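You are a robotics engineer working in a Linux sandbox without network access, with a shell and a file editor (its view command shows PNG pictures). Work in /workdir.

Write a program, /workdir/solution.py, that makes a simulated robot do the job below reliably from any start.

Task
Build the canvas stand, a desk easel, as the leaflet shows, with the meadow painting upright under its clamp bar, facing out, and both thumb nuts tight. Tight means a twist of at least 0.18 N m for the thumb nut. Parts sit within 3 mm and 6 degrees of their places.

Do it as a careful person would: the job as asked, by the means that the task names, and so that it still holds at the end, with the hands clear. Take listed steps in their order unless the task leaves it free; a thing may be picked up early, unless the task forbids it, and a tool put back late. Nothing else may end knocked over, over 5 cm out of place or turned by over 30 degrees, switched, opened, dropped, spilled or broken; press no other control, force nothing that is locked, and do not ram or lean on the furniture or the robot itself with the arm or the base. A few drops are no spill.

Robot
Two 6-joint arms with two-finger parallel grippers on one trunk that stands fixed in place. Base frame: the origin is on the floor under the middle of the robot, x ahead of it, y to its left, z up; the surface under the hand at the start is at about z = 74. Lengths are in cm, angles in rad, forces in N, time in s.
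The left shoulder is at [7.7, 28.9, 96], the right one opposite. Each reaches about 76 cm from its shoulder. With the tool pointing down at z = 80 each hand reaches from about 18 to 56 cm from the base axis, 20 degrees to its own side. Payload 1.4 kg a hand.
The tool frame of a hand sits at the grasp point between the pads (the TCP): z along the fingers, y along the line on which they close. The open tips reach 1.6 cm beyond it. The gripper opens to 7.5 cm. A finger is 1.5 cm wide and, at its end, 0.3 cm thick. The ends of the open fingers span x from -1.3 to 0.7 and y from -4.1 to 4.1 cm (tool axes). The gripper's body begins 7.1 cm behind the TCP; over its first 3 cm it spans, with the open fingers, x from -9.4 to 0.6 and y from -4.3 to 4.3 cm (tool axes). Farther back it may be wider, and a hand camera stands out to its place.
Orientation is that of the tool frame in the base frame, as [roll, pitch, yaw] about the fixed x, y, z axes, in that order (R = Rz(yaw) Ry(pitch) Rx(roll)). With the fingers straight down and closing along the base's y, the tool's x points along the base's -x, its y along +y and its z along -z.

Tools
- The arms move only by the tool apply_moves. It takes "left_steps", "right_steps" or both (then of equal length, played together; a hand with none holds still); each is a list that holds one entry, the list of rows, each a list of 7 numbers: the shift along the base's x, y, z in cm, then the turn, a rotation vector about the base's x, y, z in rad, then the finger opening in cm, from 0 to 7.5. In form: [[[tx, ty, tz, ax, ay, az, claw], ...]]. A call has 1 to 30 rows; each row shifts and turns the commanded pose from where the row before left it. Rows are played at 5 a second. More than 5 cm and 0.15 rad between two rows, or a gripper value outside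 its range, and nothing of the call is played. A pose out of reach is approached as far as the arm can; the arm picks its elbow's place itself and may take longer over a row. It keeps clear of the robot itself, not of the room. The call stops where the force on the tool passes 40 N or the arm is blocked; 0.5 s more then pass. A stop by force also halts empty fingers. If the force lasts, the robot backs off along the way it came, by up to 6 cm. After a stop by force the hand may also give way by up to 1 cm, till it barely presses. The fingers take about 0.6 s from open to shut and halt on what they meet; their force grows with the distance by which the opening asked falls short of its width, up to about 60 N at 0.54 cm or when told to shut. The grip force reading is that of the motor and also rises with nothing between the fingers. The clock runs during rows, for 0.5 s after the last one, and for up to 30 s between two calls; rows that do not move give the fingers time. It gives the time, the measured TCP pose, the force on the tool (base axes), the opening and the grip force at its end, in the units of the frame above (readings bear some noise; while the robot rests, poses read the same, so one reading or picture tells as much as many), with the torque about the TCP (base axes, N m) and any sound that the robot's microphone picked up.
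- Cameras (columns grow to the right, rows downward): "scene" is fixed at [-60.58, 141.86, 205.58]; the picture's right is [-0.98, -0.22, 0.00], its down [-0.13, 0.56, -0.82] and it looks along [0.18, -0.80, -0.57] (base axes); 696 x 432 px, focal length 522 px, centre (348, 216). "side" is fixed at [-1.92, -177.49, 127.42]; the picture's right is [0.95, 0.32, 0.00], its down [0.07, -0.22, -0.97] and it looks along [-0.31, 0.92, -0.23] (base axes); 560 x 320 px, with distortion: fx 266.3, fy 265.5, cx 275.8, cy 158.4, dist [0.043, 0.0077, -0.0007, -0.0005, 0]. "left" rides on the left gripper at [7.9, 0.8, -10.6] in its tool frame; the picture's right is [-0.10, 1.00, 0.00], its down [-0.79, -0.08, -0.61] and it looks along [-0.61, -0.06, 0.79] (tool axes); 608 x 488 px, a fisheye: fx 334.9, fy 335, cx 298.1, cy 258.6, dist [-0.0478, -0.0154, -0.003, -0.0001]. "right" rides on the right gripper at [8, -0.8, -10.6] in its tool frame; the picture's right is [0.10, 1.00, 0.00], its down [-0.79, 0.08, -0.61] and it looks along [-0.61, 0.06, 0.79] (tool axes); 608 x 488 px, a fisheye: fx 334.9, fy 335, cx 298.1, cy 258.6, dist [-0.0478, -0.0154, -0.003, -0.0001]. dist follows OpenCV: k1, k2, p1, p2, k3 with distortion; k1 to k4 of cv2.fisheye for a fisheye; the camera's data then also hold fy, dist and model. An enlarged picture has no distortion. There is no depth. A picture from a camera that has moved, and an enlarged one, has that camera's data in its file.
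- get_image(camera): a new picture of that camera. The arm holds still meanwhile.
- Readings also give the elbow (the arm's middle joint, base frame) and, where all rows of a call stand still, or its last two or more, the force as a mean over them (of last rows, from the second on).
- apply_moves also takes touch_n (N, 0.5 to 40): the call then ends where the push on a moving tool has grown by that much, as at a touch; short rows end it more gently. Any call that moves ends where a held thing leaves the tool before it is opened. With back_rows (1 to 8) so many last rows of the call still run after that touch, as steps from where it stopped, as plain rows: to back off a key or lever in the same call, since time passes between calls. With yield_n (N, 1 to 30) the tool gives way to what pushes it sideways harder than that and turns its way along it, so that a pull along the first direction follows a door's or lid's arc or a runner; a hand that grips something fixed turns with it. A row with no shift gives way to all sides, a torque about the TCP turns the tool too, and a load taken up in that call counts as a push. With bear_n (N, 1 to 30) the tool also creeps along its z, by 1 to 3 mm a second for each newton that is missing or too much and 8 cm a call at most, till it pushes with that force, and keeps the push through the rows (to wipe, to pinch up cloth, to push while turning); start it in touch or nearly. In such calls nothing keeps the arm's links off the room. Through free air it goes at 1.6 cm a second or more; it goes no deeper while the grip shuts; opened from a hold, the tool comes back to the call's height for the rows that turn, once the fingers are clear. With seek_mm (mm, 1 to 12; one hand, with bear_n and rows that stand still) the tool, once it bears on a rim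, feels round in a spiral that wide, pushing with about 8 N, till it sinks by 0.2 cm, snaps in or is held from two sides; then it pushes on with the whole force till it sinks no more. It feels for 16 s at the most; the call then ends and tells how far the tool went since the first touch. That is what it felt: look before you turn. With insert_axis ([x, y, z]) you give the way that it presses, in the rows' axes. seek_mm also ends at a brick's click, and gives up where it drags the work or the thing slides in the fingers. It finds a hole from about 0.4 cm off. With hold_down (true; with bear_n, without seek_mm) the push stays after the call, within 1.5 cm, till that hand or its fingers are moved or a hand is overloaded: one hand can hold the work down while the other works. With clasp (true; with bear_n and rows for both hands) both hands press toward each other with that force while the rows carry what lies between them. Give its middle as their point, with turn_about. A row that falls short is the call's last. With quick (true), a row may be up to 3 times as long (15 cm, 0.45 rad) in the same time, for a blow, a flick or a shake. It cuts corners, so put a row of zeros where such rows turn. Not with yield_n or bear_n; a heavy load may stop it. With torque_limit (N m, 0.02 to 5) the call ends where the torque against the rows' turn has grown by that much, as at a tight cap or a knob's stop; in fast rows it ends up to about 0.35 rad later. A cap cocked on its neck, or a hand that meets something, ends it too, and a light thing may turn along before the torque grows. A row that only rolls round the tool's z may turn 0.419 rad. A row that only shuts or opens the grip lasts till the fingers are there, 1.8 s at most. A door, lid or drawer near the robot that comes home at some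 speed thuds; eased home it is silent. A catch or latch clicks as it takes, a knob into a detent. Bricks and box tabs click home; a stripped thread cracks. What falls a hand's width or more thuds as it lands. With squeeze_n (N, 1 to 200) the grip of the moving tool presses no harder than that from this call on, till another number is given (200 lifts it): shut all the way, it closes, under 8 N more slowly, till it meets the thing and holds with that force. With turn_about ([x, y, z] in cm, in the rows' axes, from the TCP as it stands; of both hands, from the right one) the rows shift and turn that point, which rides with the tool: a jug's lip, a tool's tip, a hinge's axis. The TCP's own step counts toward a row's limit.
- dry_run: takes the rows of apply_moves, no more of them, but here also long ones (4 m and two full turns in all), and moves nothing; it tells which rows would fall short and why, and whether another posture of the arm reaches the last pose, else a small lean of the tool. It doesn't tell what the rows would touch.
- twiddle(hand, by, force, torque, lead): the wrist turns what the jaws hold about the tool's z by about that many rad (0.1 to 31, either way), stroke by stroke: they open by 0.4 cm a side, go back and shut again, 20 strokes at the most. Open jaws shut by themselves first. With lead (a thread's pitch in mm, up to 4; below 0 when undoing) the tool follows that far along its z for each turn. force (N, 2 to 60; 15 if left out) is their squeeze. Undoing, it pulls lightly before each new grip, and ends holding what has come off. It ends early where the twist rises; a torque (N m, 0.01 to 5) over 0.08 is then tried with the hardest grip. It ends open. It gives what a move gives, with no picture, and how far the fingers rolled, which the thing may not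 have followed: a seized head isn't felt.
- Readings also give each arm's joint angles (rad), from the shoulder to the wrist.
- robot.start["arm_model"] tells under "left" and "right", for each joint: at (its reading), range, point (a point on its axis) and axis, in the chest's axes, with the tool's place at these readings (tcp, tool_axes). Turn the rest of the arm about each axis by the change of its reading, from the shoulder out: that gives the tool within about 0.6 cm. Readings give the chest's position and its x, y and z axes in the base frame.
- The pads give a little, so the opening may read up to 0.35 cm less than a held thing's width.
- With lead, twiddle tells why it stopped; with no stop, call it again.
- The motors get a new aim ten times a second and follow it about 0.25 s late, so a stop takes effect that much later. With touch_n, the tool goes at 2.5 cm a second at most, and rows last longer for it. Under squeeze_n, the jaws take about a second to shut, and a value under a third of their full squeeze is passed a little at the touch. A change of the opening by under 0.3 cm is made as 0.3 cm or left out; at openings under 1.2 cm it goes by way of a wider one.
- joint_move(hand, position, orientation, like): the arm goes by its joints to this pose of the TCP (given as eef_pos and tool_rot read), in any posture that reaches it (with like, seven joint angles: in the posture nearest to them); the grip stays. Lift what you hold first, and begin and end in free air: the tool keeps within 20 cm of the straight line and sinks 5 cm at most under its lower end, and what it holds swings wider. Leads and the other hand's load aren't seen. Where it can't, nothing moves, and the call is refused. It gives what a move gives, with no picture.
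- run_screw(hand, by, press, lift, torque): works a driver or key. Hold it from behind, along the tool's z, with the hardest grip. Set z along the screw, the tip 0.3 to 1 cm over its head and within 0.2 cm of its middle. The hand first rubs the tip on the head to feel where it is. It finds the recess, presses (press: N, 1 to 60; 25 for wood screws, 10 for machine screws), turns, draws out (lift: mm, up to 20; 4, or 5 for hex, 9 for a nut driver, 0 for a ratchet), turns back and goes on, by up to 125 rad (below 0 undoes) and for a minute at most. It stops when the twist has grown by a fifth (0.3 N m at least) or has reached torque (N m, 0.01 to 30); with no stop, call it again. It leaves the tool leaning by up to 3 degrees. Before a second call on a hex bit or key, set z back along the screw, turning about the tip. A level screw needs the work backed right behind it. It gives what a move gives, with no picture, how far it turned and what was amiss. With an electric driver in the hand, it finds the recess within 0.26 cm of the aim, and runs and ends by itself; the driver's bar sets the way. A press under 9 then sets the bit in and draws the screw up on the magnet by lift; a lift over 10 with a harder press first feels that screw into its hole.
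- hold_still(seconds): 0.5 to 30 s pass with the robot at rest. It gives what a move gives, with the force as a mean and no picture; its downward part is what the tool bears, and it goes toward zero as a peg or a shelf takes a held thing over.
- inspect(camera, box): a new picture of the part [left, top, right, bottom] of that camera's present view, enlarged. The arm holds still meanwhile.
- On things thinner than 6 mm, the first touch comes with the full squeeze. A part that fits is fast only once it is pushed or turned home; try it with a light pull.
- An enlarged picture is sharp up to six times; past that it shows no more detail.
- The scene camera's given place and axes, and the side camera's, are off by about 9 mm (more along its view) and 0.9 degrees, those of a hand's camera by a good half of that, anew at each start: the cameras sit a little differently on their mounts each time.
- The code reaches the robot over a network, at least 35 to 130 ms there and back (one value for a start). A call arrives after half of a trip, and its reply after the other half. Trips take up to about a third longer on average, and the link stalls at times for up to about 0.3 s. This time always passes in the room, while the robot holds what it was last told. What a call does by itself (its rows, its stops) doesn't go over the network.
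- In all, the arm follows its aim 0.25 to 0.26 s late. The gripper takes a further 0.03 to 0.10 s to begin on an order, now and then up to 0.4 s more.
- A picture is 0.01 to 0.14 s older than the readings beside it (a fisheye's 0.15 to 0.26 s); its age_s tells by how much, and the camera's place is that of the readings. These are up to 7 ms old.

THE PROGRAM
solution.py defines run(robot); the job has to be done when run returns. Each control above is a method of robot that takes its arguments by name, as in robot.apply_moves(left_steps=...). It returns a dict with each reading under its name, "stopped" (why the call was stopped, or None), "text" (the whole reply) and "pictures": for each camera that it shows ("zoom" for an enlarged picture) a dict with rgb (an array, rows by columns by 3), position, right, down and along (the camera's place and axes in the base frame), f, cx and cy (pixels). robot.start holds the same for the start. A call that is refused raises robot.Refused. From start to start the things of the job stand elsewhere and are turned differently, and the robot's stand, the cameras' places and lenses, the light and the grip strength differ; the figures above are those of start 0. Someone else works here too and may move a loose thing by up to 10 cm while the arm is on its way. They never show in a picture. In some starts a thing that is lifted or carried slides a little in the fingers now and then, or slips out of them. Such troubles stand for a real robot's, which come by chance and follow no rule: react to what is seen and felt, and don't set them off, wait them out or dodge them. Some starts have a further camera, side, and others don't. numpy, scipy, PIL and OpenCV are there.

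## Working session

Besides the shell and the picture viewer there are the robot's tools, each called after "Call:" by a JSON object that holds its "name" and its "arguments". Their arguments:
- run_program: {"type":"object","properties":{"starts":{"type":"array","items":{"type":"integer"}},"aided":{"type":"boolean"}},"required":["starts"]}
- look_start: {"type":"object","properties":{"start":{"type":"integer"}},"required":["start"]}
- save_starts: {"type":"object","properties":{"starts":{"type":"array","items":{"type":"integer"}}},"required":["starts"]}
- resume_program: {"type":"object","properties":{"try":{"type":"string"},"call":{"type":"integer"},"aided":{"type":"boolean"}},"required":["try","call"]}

Start 0 reads:
clock: 0.0
left_eef_pos: [32.16, 9.33, 96.56]
left_tool_rot: [3.138, 0.005, 3.137]
left_ft_force: [-1.4, 0.8, 0.3]
left_wrist_torque: [-0.02, 0.01, 0.0]
left_grip_width: 7.5
left_grasp_force: 0.1
left_joint angles: [0.599, 0.374, 0.0, 1.435, 1.33, 1.576, 0.592]
left_elbow: [15.6, 23.39, 120.6]
right_eef_pos: [29.97, -14.73, 96.55]
right_tool_rot: [3.133, 0.0, -3.136]
right_ft_force: [-0.1, -1.3, 0.0]
right_wrist_torque: [0.03, 0.0, -0.01]
right_grip_width: 7.5
right_grasp_force: 0.0
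right_joint angles: [0.49, 0.188, 0.0, 1.676, 1.272, 1.564, 0.487]
right_elbow: [12.1, -26.69, 121.9]
chest position: [0.01, -0.0, 96.01]
chest axes: [[1.0, 0.0, 0.0], [0.0, 1.0, 0.0], [0.0, 0.0, 1.0]]
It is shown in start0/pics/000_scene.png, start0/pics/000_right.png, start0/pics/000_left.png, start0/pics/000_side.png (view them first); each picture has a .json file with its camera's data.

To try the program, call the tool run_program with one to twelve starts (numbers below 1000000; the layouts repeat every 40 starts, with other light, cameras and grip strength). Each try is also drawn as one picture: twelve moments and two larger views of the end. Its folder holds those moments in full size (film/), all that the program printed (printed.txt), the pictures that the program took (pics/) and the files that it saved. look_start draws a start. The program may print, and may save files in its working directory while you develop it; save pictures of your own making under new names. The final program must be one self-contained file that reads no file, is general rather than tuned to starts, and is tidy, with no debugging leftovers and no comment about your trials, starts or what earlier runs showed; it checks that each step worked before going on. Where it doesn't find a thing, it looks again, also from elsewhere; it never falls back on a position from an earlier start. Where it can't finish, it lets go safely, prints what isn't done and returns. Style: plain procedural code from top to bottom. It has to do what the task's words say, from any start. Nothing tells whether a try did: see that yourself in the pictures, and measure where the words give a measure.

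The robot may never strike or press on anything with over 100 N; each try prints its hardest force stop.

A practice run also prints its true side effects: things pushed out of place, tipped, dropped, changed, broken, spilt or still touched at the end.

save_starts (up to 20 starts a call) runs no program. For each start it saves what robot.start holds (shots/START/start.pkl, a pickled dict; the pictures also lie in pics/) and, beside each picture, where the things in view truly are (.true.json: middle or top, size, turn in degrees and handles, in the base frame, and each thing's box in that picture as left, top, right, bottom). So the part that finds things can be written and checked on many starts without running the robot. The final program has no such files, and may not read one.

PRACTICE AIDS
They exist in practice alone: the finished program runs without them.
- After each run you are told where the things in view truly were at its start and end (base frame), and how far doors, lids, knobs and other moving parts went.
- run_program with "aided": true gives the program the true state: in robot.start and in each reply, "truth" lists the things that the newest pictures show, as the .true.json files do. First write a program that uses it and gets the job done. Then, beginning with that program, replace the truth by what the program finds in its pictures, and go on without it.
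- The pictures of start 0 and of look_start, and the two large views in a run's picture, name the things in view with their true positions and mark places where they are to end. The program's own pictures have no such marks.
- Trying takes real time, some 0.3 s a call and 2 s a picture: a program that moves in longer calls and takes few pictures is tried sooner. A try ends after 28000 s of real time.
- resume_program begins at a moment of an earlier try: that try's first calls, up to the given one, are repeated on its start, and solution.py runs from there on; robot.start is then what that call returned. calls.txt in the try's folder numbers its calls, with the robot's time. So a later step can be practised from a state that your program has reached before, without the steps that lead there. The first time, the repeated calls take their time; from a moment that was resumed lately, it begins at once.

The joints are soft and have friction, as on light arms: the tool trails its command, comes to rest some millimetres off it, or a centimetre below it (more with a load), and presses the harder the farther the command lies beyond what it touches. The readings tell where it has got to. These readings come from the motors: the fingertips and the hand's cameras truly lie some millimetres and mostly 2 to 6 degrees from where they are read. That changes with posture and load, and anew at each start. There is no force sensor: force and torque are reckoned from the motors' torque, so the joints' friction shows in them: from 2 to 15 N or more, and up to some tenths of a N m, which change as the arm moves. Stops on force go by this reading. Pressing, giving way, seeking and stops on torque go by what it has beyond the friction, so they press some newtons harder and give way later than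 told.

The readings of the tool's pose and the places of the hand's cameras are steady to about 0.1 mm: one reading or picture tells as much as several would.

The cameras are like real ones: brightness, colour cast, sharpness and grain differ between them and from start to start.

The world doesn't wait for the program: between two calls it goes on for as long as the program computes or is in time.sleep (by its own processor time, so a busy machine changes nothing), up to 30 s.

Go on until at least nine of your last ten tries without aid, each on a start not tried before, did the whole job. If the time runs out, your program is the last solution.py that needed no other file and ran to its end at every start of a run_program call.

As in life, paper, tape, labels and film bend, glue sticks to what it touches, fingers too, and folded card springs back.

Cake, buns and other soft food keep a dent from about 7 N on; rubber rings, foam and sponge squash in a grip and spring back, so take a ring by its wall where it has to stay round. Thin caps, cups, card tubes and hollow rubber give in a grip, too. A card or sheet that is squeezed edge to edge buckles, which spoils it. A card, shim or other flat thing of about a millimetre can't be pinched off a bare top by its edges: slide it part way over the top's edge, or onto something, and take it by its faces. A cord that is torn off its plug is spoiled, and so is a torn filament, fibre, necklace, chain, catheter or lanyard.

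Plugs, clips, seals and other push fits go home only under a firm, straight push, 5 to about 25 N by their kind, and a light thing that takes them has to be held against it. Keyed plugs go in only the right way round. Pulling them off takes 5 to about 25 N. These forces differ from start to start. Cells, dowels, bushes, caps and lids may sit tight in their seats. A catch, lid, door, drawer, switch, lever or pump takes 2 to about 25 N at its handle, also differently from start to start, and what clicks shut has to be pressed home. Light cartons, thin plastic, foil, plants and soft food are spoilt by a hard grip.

```bash
cd /workdir; ls -laR . | head -60; nproc; free -g; python3 -c "import numpy, scipy, cv2, PIL; print(numpy.__version__, scipy.__version__, cv2.__version__, PIL.__version__)"; python3 --version
```

```text
.:
total 16
drwxr-xr-x  4 agent agent 4096 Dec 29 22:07 .
drwxr-xr-x 22 root  root  4096 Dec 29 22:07 ..
drwxr-xr-x  2 agent agent 4096 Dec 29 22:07 pics
drwxr-xr-x  3 agent agent 4096 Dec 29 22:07 start0

./pics:
total 8
drwxr-xr-x 2 agent agent 4096 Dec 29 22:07 .
drwxr-xr-x 4 agent agent 4096 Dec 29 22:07 ..

./start0:
total 12
drwxr-xr-x 3 agent agent 4096 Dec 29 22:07 .
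drwxr-xr-x 4 agent agent 4096 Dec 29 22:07 ..
drwxr-xr-x 2 agent agent 4096 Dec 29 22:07 pics

./start0/pics:
total 1624
drwxr-xr-x 2 agent agent   4096 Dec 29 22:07 .
drwxr-xr-x 3 agent agent   4096 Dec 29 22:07 ..
-rw-r--r-- 1 agent agent    274 Jan  1  1970 000_left.json
-rw-r--r-- 1 agent agent 396113 Jan  1  1970 000_left.png
-rw-r--r-- 1 agent agent    273 Jan  1  1970 000_right.json
-rw-r--r-- 1 agent agent 432195 Jan  1  1970 000_right.png
-rw-r--r-- 1 agent agent    195 Jan  1  1970 000_scene.json
-rw-r--r-- 1 agent agent 519566 Jan  1  1970 000_scene.png
-rw-r--r-- 1 agent agent    274 Jan  1  1970 000_side.json
-rw-r--r-- 1 agent agent 283714 Jan  1  1970 000_side.png
2
               total        used        free      shared  buff/cache   available
Mem:               3           0           3           0           0           3
Swap:              0           0           0
2.3.5 1.16.1 4.12.0 12.3.0
Python 3.13.15
```

View /workdir/start0/pics/000_scene.png

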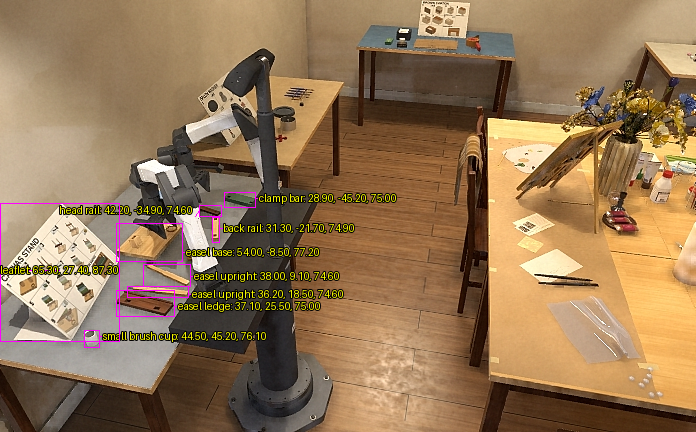

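View /workdir/start0/pics/000_right.png

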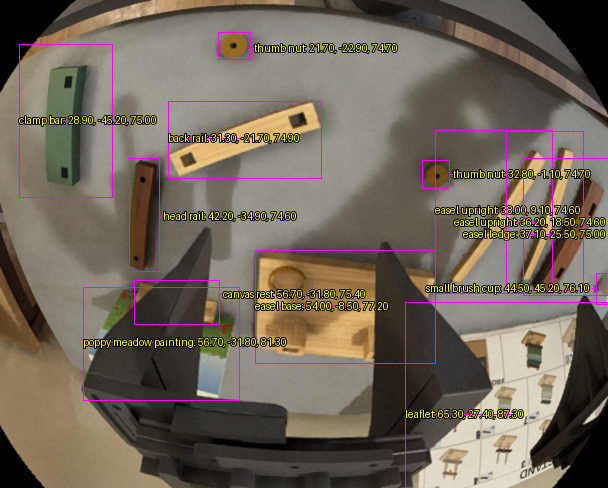

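View /workdir/start0/pics/000_left.png

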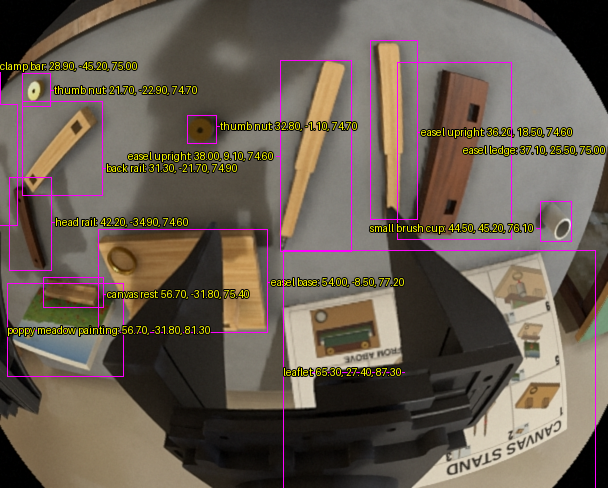

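View /workdir/start0/pics/000_side.png

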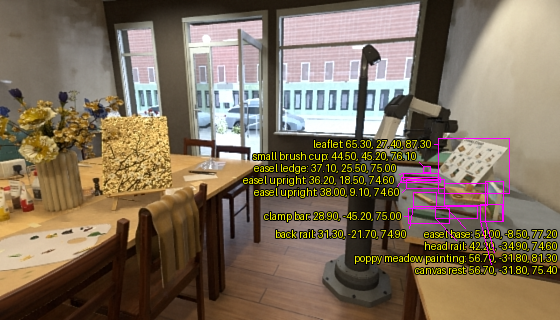

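Call:
{"name": "save_starts", "arguments": {"starts": [0,1,2,3,4,5,6,7,8,9,10,11,12,13,14,15,16,17,18,19]}}

```text
shots/0: start.pkl, pics/000_scene.true.json, pics/000_right.true.json, pics/000_left.true.json, pics/000_side.true.json
shots/1: start.pkl, pics/000_scene.true.json, pics/000_right.true.json, pics/000_left.true.json, pics/000_side.true.json
shots/2: start.pkl, pics/000_scene.true.json, pics/000_right.true.json, pics/000_left.true.json, pics/000_side.true.json
shots/3: start.pkl, pics/000_scene.true.json, pics/000_right.true.json, pics/000_left.true.json, pics/000_side.true.json
shots/4: start.pkl, pics/000_scene.true.json, pics/000_right.true.json, pics/000_left.true.json, pics/000_side.true.json
shots/5: start.pkl, pics/000_scene.true.json, pics/000_right.true.json, pics/000_left.true.json, pics/000_side.true.json
shots/6: start.pkl, pics/000_scene.true.json, pics/000_right.true.json, pics/000_left.true.json, pics/000_side.true.json
shots/7: start.pkl, pics/000_scene.true.json, pics/000_right.true.json, pics/000_left.true.json, pics/000_side.true.json
shots/8: start.pkl, pics/000_scene.true.json, pics/000_right.true.json, pics/000_left.true.json, pics/000_side.true.json
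shots/9: start.pkl, pics/000_scene.true.json, pics/000_right.true.json, pics/000_left.true.json, pics/000_side.true.json
shots/10: start.pkl, pics/000_scene.true.json, pics/000_right.true.json, pics/000_left.true.json, pics/000_side.true.json
shots/11: start.pkl, pics/000_scene.true.json, pics/000_right.true.json, pics/000_left.true.json, pics/000_side.true.json
shots/12: start.pkl, pics/000_scene.true.json, pics/000_right.true.json, pics/000_left.true.json, pics/000_side.true.json
shots/13: start.pkl, pics/000_scene.true.json, pics/000_right.true.json, pics/000_left.true.json, pics/000_side.true.json
shots/14: start.pkl, pics/000_scene.true.json, pics/000_right.true.json, pics/000_left.true.json, pics/000_side.true.json
shots/15: start.pkl, pics/000_scene.true.json, pics/000_right.true.json, pics/000_left.true.json, pics/000_side.true.json
shots/16: start.pkl, pics/000_scene.true.json, pics/000_right.true.json, pics/000_left.true.json, pics/000_side.true.json
shots/17: start.pkl, pics/000_scene.true.json, pics/000_right.true.json, pics/000_left.true.json, pics/000_side.true.json
shots/18: start.pkl, pics/000_scene.true.json, pics/000_right.true.json, pics/000_left.true.json, pics/000_side.true.json
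shots/19: start.pkl, pics/000_scene.true.json, pics/000_right.true.json, pics/000_left.true.json, pics/000_side.true.json
```

```bash
cd /workdir; cat start0/pics/*.json; echo; ls shots shots/0 shots/0/pics
```

```text
{"position": [24.23, 9.96, 107.18], "right": [0.1028, 0.9947, 0.0025], "down": [0.7835, -0.0826, 0.6159], "along": [0.6129, -0.0613, -0.7878], "f": 334.9, "cx": 298.1, "cy": 258.6, "fy": 335.0, "dist": [-0.0478, -0.0154, -0.003, -0.0001], "model": "fisheye", "age_s": 0.179}{"position": [22.06, -15.72, 107.16], "right": [-0.102, 0.9947, 0.0065], "down": [0.786, 0.0766, 0.6134], "along": [0.6097, 0.0677, -0.7898], "f": 334.9, "cx": 298.1, "cy": 258.6, "fy": 335.0, "dist": [-0.0478, -0.0154, -0.003, -0.0001], "model": "fisheye", "age_s": 0.226}{"position": [-60.58, 141.86, 205.58], "right": [-0.9752, -0.2211, 0.0], "down": [-0.127, 0.56, -0.8187], "along": [0.181, -0.7984, -0.5743], "f": 521.5, "cx": 348.0, "cy": 216.0, "age_s": 0.135}{"position": [-1.92, -177.49, 127.42], "right": [0.947, 0.3213, 0.0], "down": [0.0743, -0.2189, -0.9729], "along": [-0.3126, 0.9213, -0.2311], "f": 266.3, "cx": 275.8, "cy": 158.4, "fy": 265.5, "dist": [0.043, 0.0077, -0.0007, -0.0005, 0], "model": "radial", "age_s": 0.138}
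shots:
0
1
10
11
12
13
14
15
16
17
18
19
2
3
4
5
6
7
8
9

shots/0:
pics
start.pkl

shots/0/pics:
000_left.json
000_left.png
000_left.true.json
000_right.json
000_right.png
000_right.true.json
000_scene.json
000_scene.png
000_scene.true.json
000_side.json
000_side.png
000_side.true.json
```

```bash
cd /workdir; cat shots/0/pics/000_right.true.json; echo; cat shots/0/pics/000_left.true.json; echo; python3 -c "
import pickle, numpy as np
s=pickle.load(open('shots/0/start.pkl','rb'))
def show(d,ind=0):
    for k,v in d.items():
        if isinstance(v,dict): print(' '*ind+k+':'); show(v,ind+2)
        elif isinstance(v,np.ndarray): print(' '*ind+k, v.shape if v.size>20 else v)
        else: print(' '*ind+str(k), repr(v))
show(s)
"
```

```text
{"time_s": 0.0, "things": [{"name": "easel base", "centre": [54.0, -8.5, 77.2], "size": [22.0, 17.0, 6.5], "yaw": -92.0, "tilt": 0, "foot_top_z": [74.0, 80.5], "box": [255, 250, 435, 363]}, {"name": "easel upright", "centre": [38.0, 9.1, 74.6], "size": [2.0, 1.2, 23.1], "yaw": -107.0, "tilt": 90, "foot_top_z": [74.0, 75.2], "box": [435, 130, 552, 293]}, {"name": "easel upright", "centre": [36.2, 18.5, 74.6], "size": [2.0, 1.2, 23.1], "yaw": -86.0, "tilt": 90, "foot_top_z": [74.0, 75.2], "box": [506, 131, 583, 290]}, {"name": "easel ledge", "centre": [37.1, 25.5, 75.0], "size": [20.0, 5.2, 2.1], "yaw": -5.0, "tilt": 0, "foot_top_z": [74.0, 76.1], "box": [523, 158, 608, 295]}, {"name": "back rail", "centre": [31.3, -21.7, 74.9], "size": [15.6, 2.7, 1.8], "yaw": -67.0, "tilt": 0, "foot_top_z": [74.0, 75.8], "box": [168, 101, 321, 178]}, {"name": "clamp bar", "centre": [28.9, -45.2, 75.0], "size": [15.6, 5.1, 2.0], "yaw": -11.0, "tilt": 0, "foot_top_z": [74.0, 76.0], "box": [19, 44, 112, 197]}, {"name": "head rail", "centre": [42.2, -34.9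, 74.6], "size": [15.6, 2.4, 1.2], "yaw": -15.0, "tilt": 0, "foot_top_z": [74.0, 75.2], "box": [129, 158, 159, 271]}, {"name": "poppy meadow painting", "centre": [56.7, -31.8, 81.3], "size": [18.0, 1.6, 13.0], "yaw": -100.0, "tilt": 0, "foot_top_z": [74.8, 87.8], "box": [83, 287, 239, 400]}, {"name": "small brush cup", "centre": [44.5, 45.2, 76.1], "size": [3.7, 3.7, 4.2], "yaw": 178.0, "tilt": 0, "foot_top_z": [74.0, 78.2], "box": [596, 273, 617, 304]}, {"name": "thumb nut", "centre": [32.8, -1.1, 74.7], "size": [2.6, 2.6, 1.4], "yaw": -120.0, "tilt": 0, "foot_top_z": [74.0, 75.4], "box": [422, 160, 449, 188]}, {"name": "thumb nut", "centre": [21.7, -22.9, 74.7], "size": [2.6, 2.6, 1.4], "yaw": -69.0, "tilt": 0, "foot_top_z": [74.0, 75.4], "box": [218, 32, 250, 59]}, {"name": "canvas rest", "centre": [56.7, -31.8, 75.4], "size": [12.0, 6.0, 2.8], "yaw": -100.0, "tilt": 0, "foot_top_z": [74.0, 76.8], "box": [134, 280, 219, 324]}, {"name": "leaflet", "centre": [65.3, 27.4, 87.3], "size": [42.0, 19.3, 26.5], "yaw": -79.0, "tilt": 0, "foot_top_z": [74.0, 100.5], "box": [405, 302, 620, 521]}]}
{"time_s": 0.0, "things": [{"name": "easel base", "centre": [54.0, -8.5, 77.2], "size": [22.0, 17.0, 6.5], "yaw": -92.0, "tilt": 0, "foot_top_z": [74.0, 80.5], "box": [98, 229, 267, 332]}, {"name": "easel upright", "centre": [38.0, 9.1, 74.6], "size": [2.0, 1.2, 23.1], "yaw": -107.0, "tilt": 90, "foot_top_z": [74.0, 75.2], "box": [280, 60, 351, 251]}, {"name": "easel upright", "centre": [36.2, 18.5, 74.6], "size": [2.0, 1.2, 23.1], "yaw": -86.0, "tilt": 90, "foot_top_z": [74.0, 75.2], "box": [370, 40, 417, 219]}, {"name": "easel ledge", "centre": [37.1, 25.5, 75.0], "size": [20.0, 5.2, 2.1], "yaw": -5.0, "tilt": 0, "foot_top_z": [74.0, 76.1], "box": [397, 62, 511, 239]}, {"name": "back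 rail", "centre": [31.3, -21.7, 74.9], "size": [15.6, 2.7, 1.8], "yaw": -67.0, "tilt": 0, "foot_top_z": [74.0, 75.8], "box": [22, 101, 102, 195]}, {"name": "clamp bar", "centre": [28.9, -45.2, 75.0], "size": [15.6, 5.1, 2.0], "yaw": -11.0, "tilt": 0, "foot_top_z": [74.0, 76.0], "box": [-45, 104, 17, 225]}, {"name": "head rail", "centre": [42.2, -34.9, 74.6], "size": [15.6, 2.4, 1.2], "yaw": -15.0, "tilt": 0, "foot_top_z": [74.0, 75.2], "box": [9, 177, 51, 270]}, {"name": "poppy meadow painting", "centre": [56.7, -31.8, 81.3], "size": [18.0, 1.6, 13.0], "yaw": -100.0, "tilt": 0, "foot_top_z": [74.8, 87.8], "box": [7, 283, 123, 376]}, {"name": "small brush cup", "centre": [44.5, 45.2, 76.1], "size": [3.7, 3.7, 4.2], "yaw": 178.0, "tilt": 0, "foot_top_z": [74.0, 78.2], "box": [540, 201, 571, 241]}, {"name": "thumb nut", "centre": [32.8, -1.1, 74.7], "size": [2.6, 2.6, 1.4], "yaw": -120.0, "tilt": 0, "foot_top_z": [74.0, 75.4], "box": [187, 115, 216, 143]}, {"name": "thumb nut", "centre": [21.7, -22.9, 74.7], "size": [2.6, 2.6, 1.4], "yaw": -69.0, "tilt": 0, "foot_top_z": [74.0, 75.4], "box": [22, 73, 50, 106]}, {"name": "canvas rest", "centre": [56.7, -31.8, 75.4], "size": [12.0, 6.0, 2.8], "yaw": -100.0, "tilt": 0, "foot_top_z": [74.0, 76.8], "box": [43, 277, 103, 307]}, {"name": "leaflet", "centre": [65.3, 27.4, 87.3], "size": [42.0, 19.3, 26.5], "yaw": -79.0, "tilt": 0, "foot_top_z": [74.0, 100.5], "box": [283, 250, 595, 499]}]}
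stopped None
text 'clock: 0.0\nleft_eef_pos: [32.16, 9.33, 96.56]\nleft_tool_rot: [3.138, 0.005, 3.137]\nleft_ft_force: [-1.4, 0.8, 0.3]\nleft_wrist_torque: [-0.02, 0.01, 0.0]\nleft_grip_width: 7.5\nleft_grasp_force: 0.1\nleft_joint angles: [0.599, 0.374, 0.0, 1.435, 1.33, 1.576, 0.592]\nleft_elbow: [15.6, 23.39, 120.6]\nright_eef_pos: [29.97, -14.73, 96.55]\nright_tool_rot: [3.133, 0.0, -3.136]\nright_ft_force: [-0.1, -1.3, 0.0]\nright_wrist_torque: [0.03, 0.0, -0.01]\nright_grip_width: 7.5\nright_grasp_force: 0.0\nright_joint angles: [0.49, 0.188, 0.0, 1.676, 1.272, 1.564, 0.487]\nright_elbow: [12.1, -26.69, 121.9]\nchest position: [0.01, -0.0, 96.01]\nchest axes: [[1.0, 0.0, 0.0], [0.0, 1.0, 0.0], [0.0, 0.0, 1.0]]'
clock 0.0
left_eef_pos [32.16, 9.33, 96.56]
left_tool_rot [3.138, 0.005, 3.137]
left_ft_force [-1.4, 0.8, 0.3]
left_wrist_torque [-0.02, 0.01, 0.0]
left_grip_width 7.5
left_grasp_force 0.1
left_joint angles [0.599, 0.374, 0.0, 1.435, 1.33, 1.576, 0.592]
left_elbow [15.6, 23.39, 120.6]
right_eef_pos [29.97, -14.73, 96.55]
right_tool_rot [3.133, 0.0, -3.136]
right_ft_force [-0.1, -1.3, 0.0]
right_wrist_torque [0.03, 0.0, -0.01]
right_grip_width 7.5
right_grasp_force 0.0
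right_joint angles [0.49, 0.188, 0.0, 1.676, 1.272, 1.564, 0.487]
right_elbow [12.1, -26.69, 121.9]
chest position [0.01, -0.0, 96.01]
chest axes [[1.0, 0.0, 0.0], [0.0, 1.0, 0.0], [0.0, 0.0, 1.0]]
pictures:
  scene:
    position [-60.58 141.86 205.58]
    right [-0.9752 -0.2211  0.    ]
    down [-0.127   0.56   -0.8187]
    along [ 0.181  -0.7984 -0.5743]
    f 521.5
    cx 348.0
    cy 216.0
    age_s 0.135
    rgb (432, 696, 3)
  right:
    position [ 22.06 -15.72 107.16]
    right [-0.102   0.9947  0.0065]
    down [0.786  0.0766 0.6134]
    along [ 0.6097  0.0677 -0.7898]
    f 334.9
    cx 298.1
    cy 258.6
    fy 335.0
    dist [-0.0478 -0.0154 -0.003  -0.0001]
    model 'fisheye'
    age_s 0.226
    rgb (488, 608, 3)
  left:
    position [ 24.23   9.96 107.18]
    right [0.1028 0.9947 0.0025]
    down [ 0.7835 -0.0826  0.6159]
    along [ 0.6129 -0.0613 -0.7878]
    f 334.9
    cx 298.1
    cy 258.6
    fy 335.0
    dist [-0.0478 -0.0154 -0.003  -0.0001]
    model 'fisheye'
    age_s 0.179
    rgb (488, 608, 3)
  side:
    position [  -1.92 -177.49  127.42]
    right [0.947  0.3213 0.    ]
    down [ 0.0743 -0.2189 -0.9729]
    along [-0.3126  0.9213 -0.2311]
    f 266.3
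    cx 275.8
    cy 158.4
    fy 265.5
    dist [ 0.043   0.0077 -0.0007 -0.0005  0.    ]
    model 'radial'
    age_s 0.138
    rgb (320, 560, 3)
arm_model:
  left:
    at [0.59795, 0.3742, 0.0, 1.43553, 1.33012, 1.57638, 0.59254]
    range [[-2.58309, 3.01942], [-1.53589, 2.05949], [0.0, 0.0], [0.03491, 3.05433], [-1.53589, 1.53589], [0.03491, 3.10669], [-2.05949, 2.05949]]
    point [[6.0, 30.0, -4.09], [7.65, 28.87, 0.0], [7.65, 28.87, 0.0], [15.63, 23.44, 24.57], [36.47, 9.24, 24.61], [39.75, 7.01, 17.21], [36.5, 9.25, 13.68]]
    axis [[0.0, 0.0, -1.0], [0.563, 0.8265, 0.0], [0.0, 0.0, 0.0], [0.563, 0.8265, 0.0], [0.563, 0.8265, 0.0], [0.8265, -0.563, 0.0019], [-0.0047, -0.0036, 1.0]]
    slides [False, False, False, False, False, False, False]
    tcp [32.16, 9.32, 0.56]
    tool_axes [[-1.0, 0.0055, -0.0047], [0.0055, 1.0, 0.0036], [0.0047, 0.0036, -1.0]]
  right:
    at [0.49114, 0.18815, 0.0, 1.67621, 1.27304, 1.56399, 0.48642]
    range [[-2.58309, 3.01942], [-1.53589, 2.05949], [0.0, 0.0], [0.03491, 3.05433], [-1.53589, 1.53589], [0.03491, 3.10669], [-2.05949, 2.05949]]
    point [[6.0, -30.0, -4.09], [7.76, -29.05, 0.0], [7.76, -29.05, 0.0], [12.12, -26.73, 25.93], [34.33, -14.85, 24.59], [37.84, -12.97, 17.2], [34.36, -14.8, 13.66]]
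    axis [[0.0, 0.0, 1.0], [-0.4717, 0.8818, 0.0], [0.0, 0.0, 0.0], [-0.4717, 0.8818, 0.0], [-0.4717, 0.8818, 0.0], [-0.8818, -0.4717, -0.0041], [0.0005, 0.0079, -1.0]]
    slides [False, False, False, False, False, False, False]
    tcp [29.96, -14.72, 0.56]
    tool_axes [[-1.0, -0.0047, -0.0005], [-0.0047, 1.0, 0.0079], [0.0005, 0.0079, -1.0]]
```

Call:
{"name": "save_starts", "arguments": {"starts": [20,21,22,23,24,25,26,27,28,29,30,31,32,33,34,35,36,37,38,39]}}

```text
shots/20: start.pkl, pics/000_scene.true.json, pics/000_right.true.json, pics/000_left.true.json, pics/000_side.true.json
shots/21: start.pkl, pics/000_scene.true.json, pics/000_right.true.json, pics/000_left.true.json, pics/000_side.true.json
shots/22: start.pkl, pics/000_scene.true.json, pics/000_right.true.json, pics/000_left.true.json, pics/000_side.true.json
shots/23: start.pkl, pics/000_scene.true.json, pics/000_right.true.json, pics/000_left.true.json, pics/000_side.true.json
shots/24: start.pkl, pics/000_scene.true.json, pics/000_right.true.json, pics/000_left.true.json, pics/000_side.true.json
shots/25: start.pkl, pics/000_scene.true.json, pics/000_right.true.json, pics/000_left.true.json, pics/000_side.true.json
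shots/26: start.pkl, pics/000_scene.true.json, pics/000_right.true.json, pics/000_left.true.json, pics/000_side.true.json
shots/27: start.pkl, pics/000_scene.true.json, pics/000_right.true.json, pics/000_left.true.json, pics/000_side.true.json
shots/28: start.pkl, pics/000_scene.true.json, pics/000_right.true.json, pics/000_left.true.json, pics/000_side.true.json
shots/29: start.pkl, pics/000_scene.true.json, pics/000_right.true.json, pics/000_left.true.json, pics/000_side.true.json
shots/30: start.pkl, pics/000_scene.true.json, pics/000_right.true.json, pics/000_left.true.json, pics/000_side.true.json
shots/31: start.pkl, pics/000_scene.true.json, pics/000_right.true.json, pics/000_left.true.json, pics/000_side.true.json
shots/32: start.pkl, pics/000_scene.true.json, pics/000_right.true.json, pics/000_left.true.json, pics/000_side.true.json
shots/33: start.pkl, pics/000_scene.true.json, pics/000_right.true.json, pics/000_left.true.json, pics/000_side.true.json
shots/34: start.pkl, pics/000_scene.true.json, pics/000_right.true.json, pics/000_left.true.json, pics/000_side.true.json
shots/35: start.pkl, pics/000_scene.true.json, pics/000_right.true.json, pics/000_left.true.json, pics/000_side.true.json
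shots/36: start.pkl, pics/000_scene.true.json, pics/000_right.true.json, pics/000_left.true.json, pics/000_side.true.json
shots/37: start.pkl, pics/000_scene.true.json, pics/000_right.true.json, pics/000_left.true.json, pics/000_side.true.json
shots/38: start.pkl, pics/000_scene.true.json, pics/000_right.true.json, pics/000_left.true.json, pics/000_side.true.json
shots/39: start.pkl, pics/000_scene.true.json, pics/000_right.true.json, pics/000_left.true.json, pics/000_side.true.json
```

```bash
cd /workdir; python3 -c "
import json,glob,pickle
for s in range(40):
    th={}
    L=[]
    for f in sorted(glob.glob(f'shots/{s}/pics/*.true.json')):
        for t in json.load(open(f))['things']:
            k=(t['name'],tuple(t['centre']))
            if k not in th: th[k]=t
    st=pickle.load(open(f'shots/{s}/start.pkl','rb'))
    print('---',s, st['left_eef_pos'], st['right_eef_pos'], list(st['pictures'].keys()), st['chest position'])
    if s<8:
      for k in sorted(th):
        t=th[k]; print('   ',t['name'],t['centre'],t['size'],t['yaw'],t['tilt'],t['foot_top_z'], {a:b for a,b in t.items() if a not in ('name','centre','size','yaw','tilt','foot_top_z','box')})
"
```

```text
--- 0 [32.16, 9.33, 96.56] [29.97, -14.73, 96.55] ['scene', 'right', 'left', 'side'] [0.01, -0.0, 96.01]
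    back rail [31.3, -21.7, 74.9] [15.6, 2.7, 1.8] -67.0 0 [74.0, 75.8] {}
    canvas rest [56.7, -31.8, 75.4] [12.0, 6.0, 2.8] -100.0 0 [74.0, 76.8] {}
    clamp bar [28.9, -45.2, 75.0] [15.6, 5.1, 2.0] -11.0 0 [74.0, 76.0] {}
    easel base [54.0, -8.5, 77.2] [22.0, 17.0, 6.5] -92.0 0 [74.0, 80.5] {}
    easel ledge [37.1, 25.5, 75.0] [20.0, 5.2, 2.1] -5.0 0 [74.0, 76.1] {}
    easel upright [36.2, 18.5, 74.6] [2.0, 1.2, 23.1] -86.0 90 [74.0, 75.2] {}
    easel upright [38.0, 9.1, 74.6] [2.0, 1.2, 23.1] -107.0 90 [74.0, 75.2] {}
    head rail [42.2, -34.9, 74.6] [15.6, 2.4, 1.2] -15.0 0 [74.0, 75.2] {}
    leaflet [65.3, 27.4, 87.3] [42.0, 19.3, 26.5] -79.0 0 [74.0, 100.5] {}
    poppy meadow painting [56.7, -31.8, 81.3] [18.0, 1.6, 13.0] -100.0 0 [74.8, 87.8] {}
    small brush cup [44.5, 45.2, 76.1] [3.7, 3.7, 4.2] 178.0 0 [74.0, 78.2] {}
    thumb nut [21.7, -22.9, 74.7] [2.6, 2.6, 1.4] -69.0 0 [74.0, 75.4] {}
    thumb nut [32.8, -1.1, 74.7] [2.6, 2.6, 1.4] -120.0 0 [74.0, 75.4] {}
--- 1 [27.5, 44.36, 96.49] [30.35, -13.89, 98.91] ['scene', 'right', 'left', 'side'] [-0.0, 0.02, 96.01]
    back rail [26.4, -19.9, 74.9] [15.6, 2.7, 1.8] -22.0 0 [74.0, 75.8] {}
    canvas rest [53.0, -33.2, 75.4] [12.0, 6.0, 2.8] -80.0 0 [74.0, 76.8] {}
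    clamp bar [32.0, -29.0, 75.0] [15.6, 5.1, 2.0] 0.0 0 [74.0, 76.0] {}
    easel base [47.0, -7.3, 77.2] [22.0, 17.0, 6.5] -97.0 0 [74.0, 80.5] {}
    easel ledge [21.9, 25.5, 75.0] [20.0, 5.2, 2.1] 89.0 0 [74.0, 76.1] {}
    easel upright [44.8, 18.1, 74.6] [2.0, 1.2, 23.1] -82.0 90 [74.0, 75.2] {}
    easel upright [49.0, 10.0, 74.6] [2.0, 1.2, 23.1] -100.0 90 [74.0, 75.2] {}
    head rail [32.3, -41.3, 74.6] [15.6, 2.4, 1.2] 152.0 0 [74.0, 75.2] {}
    poppy meadow painting [53.0, -33.2, 81.3] [18.0, 1.6, 13.0] -80.0 0 [74.8, 87.8] {}
    small brush cup [51.4, 34.1, 76.1] [3.7, 3.7, 4.2] -89.0 0 [74.0, 78.2] {}
    thumb nut [28.6, 23.5, 74.7] [2.6, 2.6, 1.4] -38.0 0 [74.0, 75.4] {}
    thumb nut [33.3, -1.6, 74.7] [2.6, 2.6, 1.4] 122.0 0 [74.0, 75.4] {}
--- 2 [28.94, 42.17, 96.29] [33.79, -20.43, 96.45] ['scene', 'right', 'left', 'side'] [-0.0, -0.0, 95.99]
    back rail [51.1, -54.8, 74.9] [15.6, 2.7, 1.8] 165.0 0 [74.0, 75.8] {}
    clamp bar [55.5, -34.5, 75.0] [15.6, 5.1, 2.0] 3.0 0 [74.0, 76.0] {}
    easel base [55.3, -7.8, 77.2] [22.0, 17.0, 6.5] -90.0 0 [74.0, 80.5] {}
    easel ledge [45.6, 24.6, 75.0] [20.0, 5.2, 2.1] -153.0 0 [74.0, 76.1] {}
    easel upright [50.5, 11.8, 74.6] [2.0, 1.2, 23.1] -89.0 90 [74.0, 75.2] {}
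    easel upright [52.0, 7.3, 74.6] [2.0, 1.2, 23.1] -93.0 90 [74.0, 75.2] {}
    head rail [50.4, -28.2, 74.6] [15.6, 2.4, 1.2] 3.0 0 [74.0, 75.2] {}
    poppy meadow painting [76.7, -26.1, 81.3] [18.0, 1.6, 13.0] -90.0 0 [74.8, 87.8] {}
    small brush cup [39.6, 36.8, 76.1] [3.7, 3.7, 4.2] 67.0 0 [74.0, 78.2] {}
    thumb nut [42.1, -18.4, 74.7] [2.6, 2.6, 1.4] -167.0 0 [74.0, 75.4] {}
    thumb nut [65.8, -22.3, 74.7] [2.6, 2.6, 1.4] -160.0 0 [74.0, 75.4] {}
--- 3 [29.77, 39.79, 96.12] [30.08, -25.55, 100.0] ['scene', 'right', 'left', 'side'] [-0.01, 0.01, 96.01]
    back rail [41.8, -29.5, 74.9] [15.6, 2.7, 1.8] -178.0 0 [74.0, 75.8] {}
    canvas rest [63.0, -33.4, 75.4] [12.0, 6.0, 2.8] -121.0 0 [74.0, 76.8] {}
    clamp bar [46.1, -38.8, 75.0] [15.6, 5.1, 2.0] -12.0 0 [74.0, 76.0] {}
    easel base [46.3, -13.8, 77.2] [22.0, 17.0, 6.5] -89.0 0 [74.0, 80.5] {}
    easel ledge [31.9, 28.8, 75.0] [20.0, 5.2, 2.1] 92.0 0 [74.0, 76.1] {}
    easel upright [37.3, 8.5, 74.6] [2.0, 1.2, 23.1] -95.0 90 [74.0, 75.2] {}
    easel upright [42.6, 1.7, 74.6] [2.0, 1.2, 23.1] -89.0 90 [74.0, 75.2] {}
    head rail [37.4, -51.1, 74.6] [15.6, 2.4, 1.2] -36.0 0 [74.0, 75.2] {}
    poppy meadow painting [63.0, -33.4, 81.3] [18.0, 1.6, 13.0] -121.0 0 [74.8, 87.8] {}
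    small brush cup [48.3, 20.8, 76.1] [3.7, 3.7, 4.2] 24.0 0 [74.0, 78.2] {}
    thumb nut [27.5, -24.2, 74.7] [2.6, 2.6, 1.4] -127.0 0 [74.0, 75.4] {}
    thumb nut [33.6, -7.3, 74.7] [2.6, 2.6, 1.4] 155.0 0 [74.0, 75.4] {}
--- 4 [28.41, 42.52, 96.51] [32.15, -22.98, 99.83] ['scene', 'right', 'left', 'side'] [0.0, -0.0, 96.0]
    back rail [30.8, -47.8, 74.9] [15.6, 2.7, 1.8] -42.0 0 [74.0, 75.8] {}
    canvas rest [55.5, -34.1, 75.4] [12.0, 6.0, 2.8] -64.0 0 [74.0, 76.8] {}
    clamp bar [33.2, -25.8, 75.0] [15.6, 5.1, 2.0] -163.0 0 [74.0, 76.0] {}
    easel base [54.1, -7.6, 77.2] [22.0, 17.0, 6.5] 84.0 0 [74.0, 80.5] {}
    easel ledge [41.9, 26.3, 75.0] [20.0, 5.2, 2.1] 5.0 0 [74.0, 76.1] {}
    easel upright [38.7, 17.8, 74.6] [2.0, 1.2, 23.1] -95.0 90 [74.0, 75.2] {}
    easel upright [39.3, 8.7, 74.6] [2.0, 1.2, 23.1] -97.0 90 [74.0, 75.2] {}
    head rail [34.3, -35.5, 74.6] [15.6, 2.4, 1.2] -3.0 0 [74.0, 75.2] {}
    poppy meadow painting [55.5, -34.1, 81.3] [18.0, 1.6, 13.0] -64.0 0 [74.8, 87.8] {}
    small brush cup [42.0, 40.3, 76.1] [3.7, 3.7, 4.2] 2.0 0 [74.0, 78.2] {}
    thumb nut [31.9, -17.4, 74.7] [2.6, 2.6, 1.4] 97.0 0 [74.0, 75.4] {}
    thumb nut [32.3, -7.6, 74.7] [2.6, 2.6, 1.4] 28.0 0 [74.0, 75.4] {}
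--- 5 [32.11, 9.23, 96.57] [25.24, -47.14, 96.52] ['scene', 'right', 'left', 'side'] [0.0, 0.01, 96.01]
    back rail [50.9, -20.3, 74.9] [15.6, 2.7, 1.8] -2.0 0 [74.0, 75.8] {}
    clamp bar [52.2, -31.1, 75.0] [15.6, 5.1, 2.0] 179.0 0 [74.0, 76.0] {}
    easel base [50.6, -4.4, 77.2] [22.0, 17.0, 6.5] 97.0 0 [74.0, 80.5] {}
    easel ledge [43.1, 35.7, 75.0] [20.0, 5.2, 2.1] 91.0 0 [74.0, 76.1] {}
    easel upright [45.9, 11.9, 74.6] [2.0, 1.2, 23.1] -85.0 90 [74.0, 75.2] {}
    easel upright [53.5, 17.0, 74.6] [2.0, 1.2, 23.1] -90.0 90 [74.0, 75.2] {}
    head rail [53.0, -50.1, 74.6] [15.6, 2.4, 1.2] -23.0 0 [74.0, 75.2] {}
    poppy meadow painting [73.0, -20.8, 81.3] [18.0, 1.6, 13.0] -119.0 0 [74.8, 87.8] {}
    small brush cup [56.1, 21.8, 76.1] [3.7, 3.7, 4.2] 101.0 0 [74.0, 78.2] {}
    thumb nut [34.9, 22.9, 74.7] [2.6, 2.6, 1.4] -146.0 0 [74.0, 75.4] {}
    thumb nut [36.5, 6.2, 74.7] [2.6, 2.6, 1.4] 164.0 0 [74.0, 75.4] {}
--- 6 [33.42, 32.12, 96.55] [29.89, -40.01, 96.43] ['scene', 'right', 'left', 'side'] [0.0, -0.01, 96.02]
    back rail [37.0, -2.3, 74.9] [15.6, 2.7, 1.8] 77.0 0 [74.0, 75.8] {}
    canvas rest [58.2, -23.1, 75.4] [12.0, 6.0, 2.8] -80.0 0 [74.0, 76.8] {}
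    clamp bar [76.7, -14.3, 75.0] [15.6, 5.1, 2.0] 81.0 0 [74.0, 76.0] {}
    easel base [53.6, 3.8, 77.2] [22.0, 17.0, 6.5] -109.0 0 [74.0, 80.5] {}
    easel ledge [59.0, 40.7, 75.0] [20.0, 5.2, 2.1] 11.0 0 [74.0, 76.1] {}
    easel upright [45.4, 29.0, 74.6] [2.0, 1.2, 23.1] -94.0 90 [74.0, 75.2] {}
    easel upright [50.4, 21.7, 74.6] [2.0, 1.2, 23.1] -88.0 90 [74.0, 75.2] {}
    head rail [50.9, -30.0, 74.6] [15.6, 2.4, 1.2] -86.0 0 [74.0, 75.2] {}
    poppy meadow painting [58.2, -23.1, 81.3] [18.0, 1.6, 13.0] -80.0 0 [74.8, 87.8] {}
    small brush cup [34.5, 52.9, 76.1] [3.7, 3.7, 4.2] -111.0 0 [74.0, 78.2] {}
    thumb nut [40.8, -21.2, 74.7] [2.6, 2.6, 1.4] 49.0 0 [74.0, 75.4] {}
    thumb nut [41.5, 34.9, 74.7] [2.6, 2.6, 1.4] -176.0 0 [74.0, 75.4] {}
--- 7 [30.05, 14.66, 96.48] [26.62, -45.47, 96.31] ['scene', 'right', 'left', 'side'] [0.01, -0.01, 96.01]
    back rail [50.5, -17.3, 74.9] [15.6, 2.7, 1.8] 0.0 0 [74.0, 75.8] {}
    canvas rest [59.4, -30.5, 75.4] [12.0, 6.0, 2.8] -53.0 0 [74.0, 76.8] {}
    clamp bar [43.7, -26.5, 75.0] [15.6, 5.1, 2.0] 4.0 0 [74.0, 76.0] {}
    easel base [47.7, -0.1, 77.2] [22.0, 17.0, 6.5] -95.0 0 [74.0, 80.5] {}
    easel ledge [40.4, 33.5, 75.0] [20.0, 5.2, 2.1] 158.0 0 [74.0, 76.1] {}
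    easel upright [45.2, 22.3, 74.6] [2.0, 1.2, 23.1] -82.0 90 [74.0, 75.2] {}
    easel upright [49.9, 16.2, 74.6] [2.0, 1.2, 23.1] -92.0 90 [74.0, 75.2] {}
    head rail [46.6, -43.1, 74.6] [15.6, 2.4, 1.2] 0.0 0 [74.0, 75.2] {}
    poppy meadow painting [59.4, -30.5, 81.3] [18.0, 1.6, 13.0] -53.0 0 [74.8, 87.8] {}
    small brush cup [58.0, 35.3, 76.1] [3.7, 3.7, 4.2] -82.0 0 [74.0, 78.2] {}
    thumb nut [28.9, -17.1, 74.7] [2.6, 2.6, 1.4] -177.0 0 [74.0, 75.4] {}
    thumb nut [32.3, 16.3, 74.7] [2.6, 2.6, 1.4] -174.0 0 [74.0, 75.4] {}
--- 8 [33.39, 21.09, 98.99] [31.11, -12.21, 99.58] ['scene', 'right', 'left', 'side'] [-0.01, -0.01, 95.99]
--- 9 [26.86, 45.1, 96.4] [34.81, -18.63, 96.58] ['scene', 'right', 'left', 'side'] [0.0, -0.01, 96.0]
--- 10 [27.09, 44.6, 100.99] [24.7, -47.32, 102.48] ['scene', 'right', 'left', 'side'] [0.02, -0.0, 95.99]
--- 11 [30.14, 14.33, 96.47] [31.28, -11.69, 96.48] ['scene', 'right', 'left', 'side'] [0.01, -0.01, 96.0]
--- 12 [25.81, 8.86, 101.16] [31.23, -11.89, 96.61] ['scene', 'right', 'left', 'side'] [0.0, 0.01, 95.98]
--- 13 [27.53, 43.62, 95.82] [36.84, -19.94, 96.56] ['scene', 'right', 'left', 'side'] [-0.01, -0.0, 96.01]
--- 14 [30.94, 12.8, 100.08] [34.64, -18.94, 96.46] ['scene', 'right', 'left', 'side'] [-0.0, 0.0, 96.0]
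--- 15 [26.49, 45.44, 101.95] [25.68, -46.85, 96.44] ['scene', 'right', 'left', 'side'] [-0.0, 0.01, 96.0]
--- 16 [25.71, 46.5, 96.47] [26.49, -45.94, 100.69] ['scene', 'right', 'left', 'side'] [-0.0, -0.0, 95.99]
--- 17 [27.76, 43.84, 96.21] [23.8, -48.04, 102.61] ['scene', 'right', 'left', 'side'] [-0.0, -0.0, 96.01]
--- 18 [26.79, 5.17, 96.58] [31.12, -24.2, 96.56] ['scene', 'right', 'left', 'side'] [0.0, -0.01, 96.0]
--- 19 [25.09, 10.71, 101.78] [30.93, -12.93, 96.58] ['scene', 'right', 'left', 'side'] [-0.02, -0.01, 96.0]
--- 20 [34.54, 19.34, 96.54] [32.07, -9.83, 96.56] ['scene', 'right', 'left', 'side'] [0.0, -0.01, 95.98]
--- 21 [32.8, 22.1, 96.54] [26.92, -5.26, 96.56] ['scene', 'right', 'left', 'side'] [0.0, 0.01, 96.02]
--- 22 [35.25, 17.79, 96.47] [28.08, -43.46, 100.63] ['scene', 'right', 'left', 'side'] [0.01, -0.0, 96.0]
--- 23 [31.46, 11.14, 96.49] [34.17, -19.77, 96.49] ['scene', 'right', 'left', 'side'] [0.0, -0.01, 96.01]
--- 24 [30.85, 13.21, 100.3] [29.96, -14.58, 102.23] ['scene', 'right', 'left', 'side'] [-0.01, 0.0, 95.99]
--- 25 [31.55, 10.87, 98.71] [31.8, -10.56, 96.45] ['scene', 'right', 'left', 'side'] [0.0, -0.01, 96.0]
--- 26 [26.24, 45.55, 99.7] [25.8, -46.65, 96.56] ['scene', 'right', 'left', 'side'] [0.0, 0.01, 96.0]
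--- 27 [31.49, 24.03, 102.1] [28.16, -42.81, 96.29] ['scene', 'right', 'left', 'side'] [0.01, -0.02, 95.98]
--- 28 [27.42, 44.09, 96.26] [24.46, -47.93, 96.42] ['scene', 'right', 'left', 'side'] [-0.0, -0.0, 96.0]
--- 29 [25.73, 46.61, 96.39] [25.69, -9.04, 99.69] ['scene', 'right', 'left', 'side'] [0.02, -0.01, 96.02]
--- 30 [31.23, 11.9, 96.56] [29.83, -14.97, 96.55] ['scene', 'right', 'left', 'side'] [0.01, -0.02, 96.02]
--- 31 [31.14, 24.45, 101.74] [26.52, -6.72, 96.49] ['scene', 'right', 'left', 'side'] [0.01, -0.0, 96.0]
--- 32 [30.25, 14.04, 101.85] [29.23, -16.13, 99.9] ['scene', 'right', 'left', 'side'] [0.02, 0.0, 96.01]
--- 33 [29.24, 40.77, 96.33] [32.19, -22.92, 96.56] ['scene', 'right', 'left', 'side'] [0.01, -0.01, 96.01]
--- 34 [26.66, 45.64, 96.34] [25.62, -46.92, 96.5] ['scene', 'right', 'left', 'side'] [0.01, 0.01, 95.99]
--- 35 [33.7, 20.47, 96.47] [29.24, -41.02, 96.18] ['scene', 'right', 'left', 'side'] [0.01, 0.01, 96.0]
--- 36 [27.29, 44.82, 96.41] [24.85, -47.63, 96.45] ['scene', 'right', 'left', 'side'] [-0.02, 0.01, 96.01]
--- 37 [27.62, 43.87, 101.24] [35.07, -18.5, 96.56] ['scene', 'right', 'left', 'side'] [0.01, 0.0, 95.99]
--- 38 [32.23, 8.68, 96.59] [28.39, -17.58, 99.94] ['scene', 'right', 'left', 'side'] [-0.0, -0.01, 95.99]
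--- 39 [33.31, 21.1, 99.38] [31.05, -12.3, 96.57] ['scene', 'right', 'left', 'side'] [-0.0, -0.0, 96.0]
```

```bash
cd /workdir; mkdir -p tmp; python3 -c "
import pickle, numpy as np, cv2
for g in range(2):
  rows=[]
  for s in range(g*3,g*3+3):
    st=pickle.load(open(f'shots/{s}/start.pkl','rb'))
    P=st['pictures']
    sc=cv2.copyMakeBorder(P['scene']['rgb'],0,488-P['scene']['rgb'].shape[0],0,0,0)
    rows.append(np.hstack([sc,P['right']['rgb'],P['left']['rgb']]))
  cv2.imwrite(f'tmp/m{g}.png',np.vstack(rows)[:,:,::-1])
"
```

```text
(no output)
```

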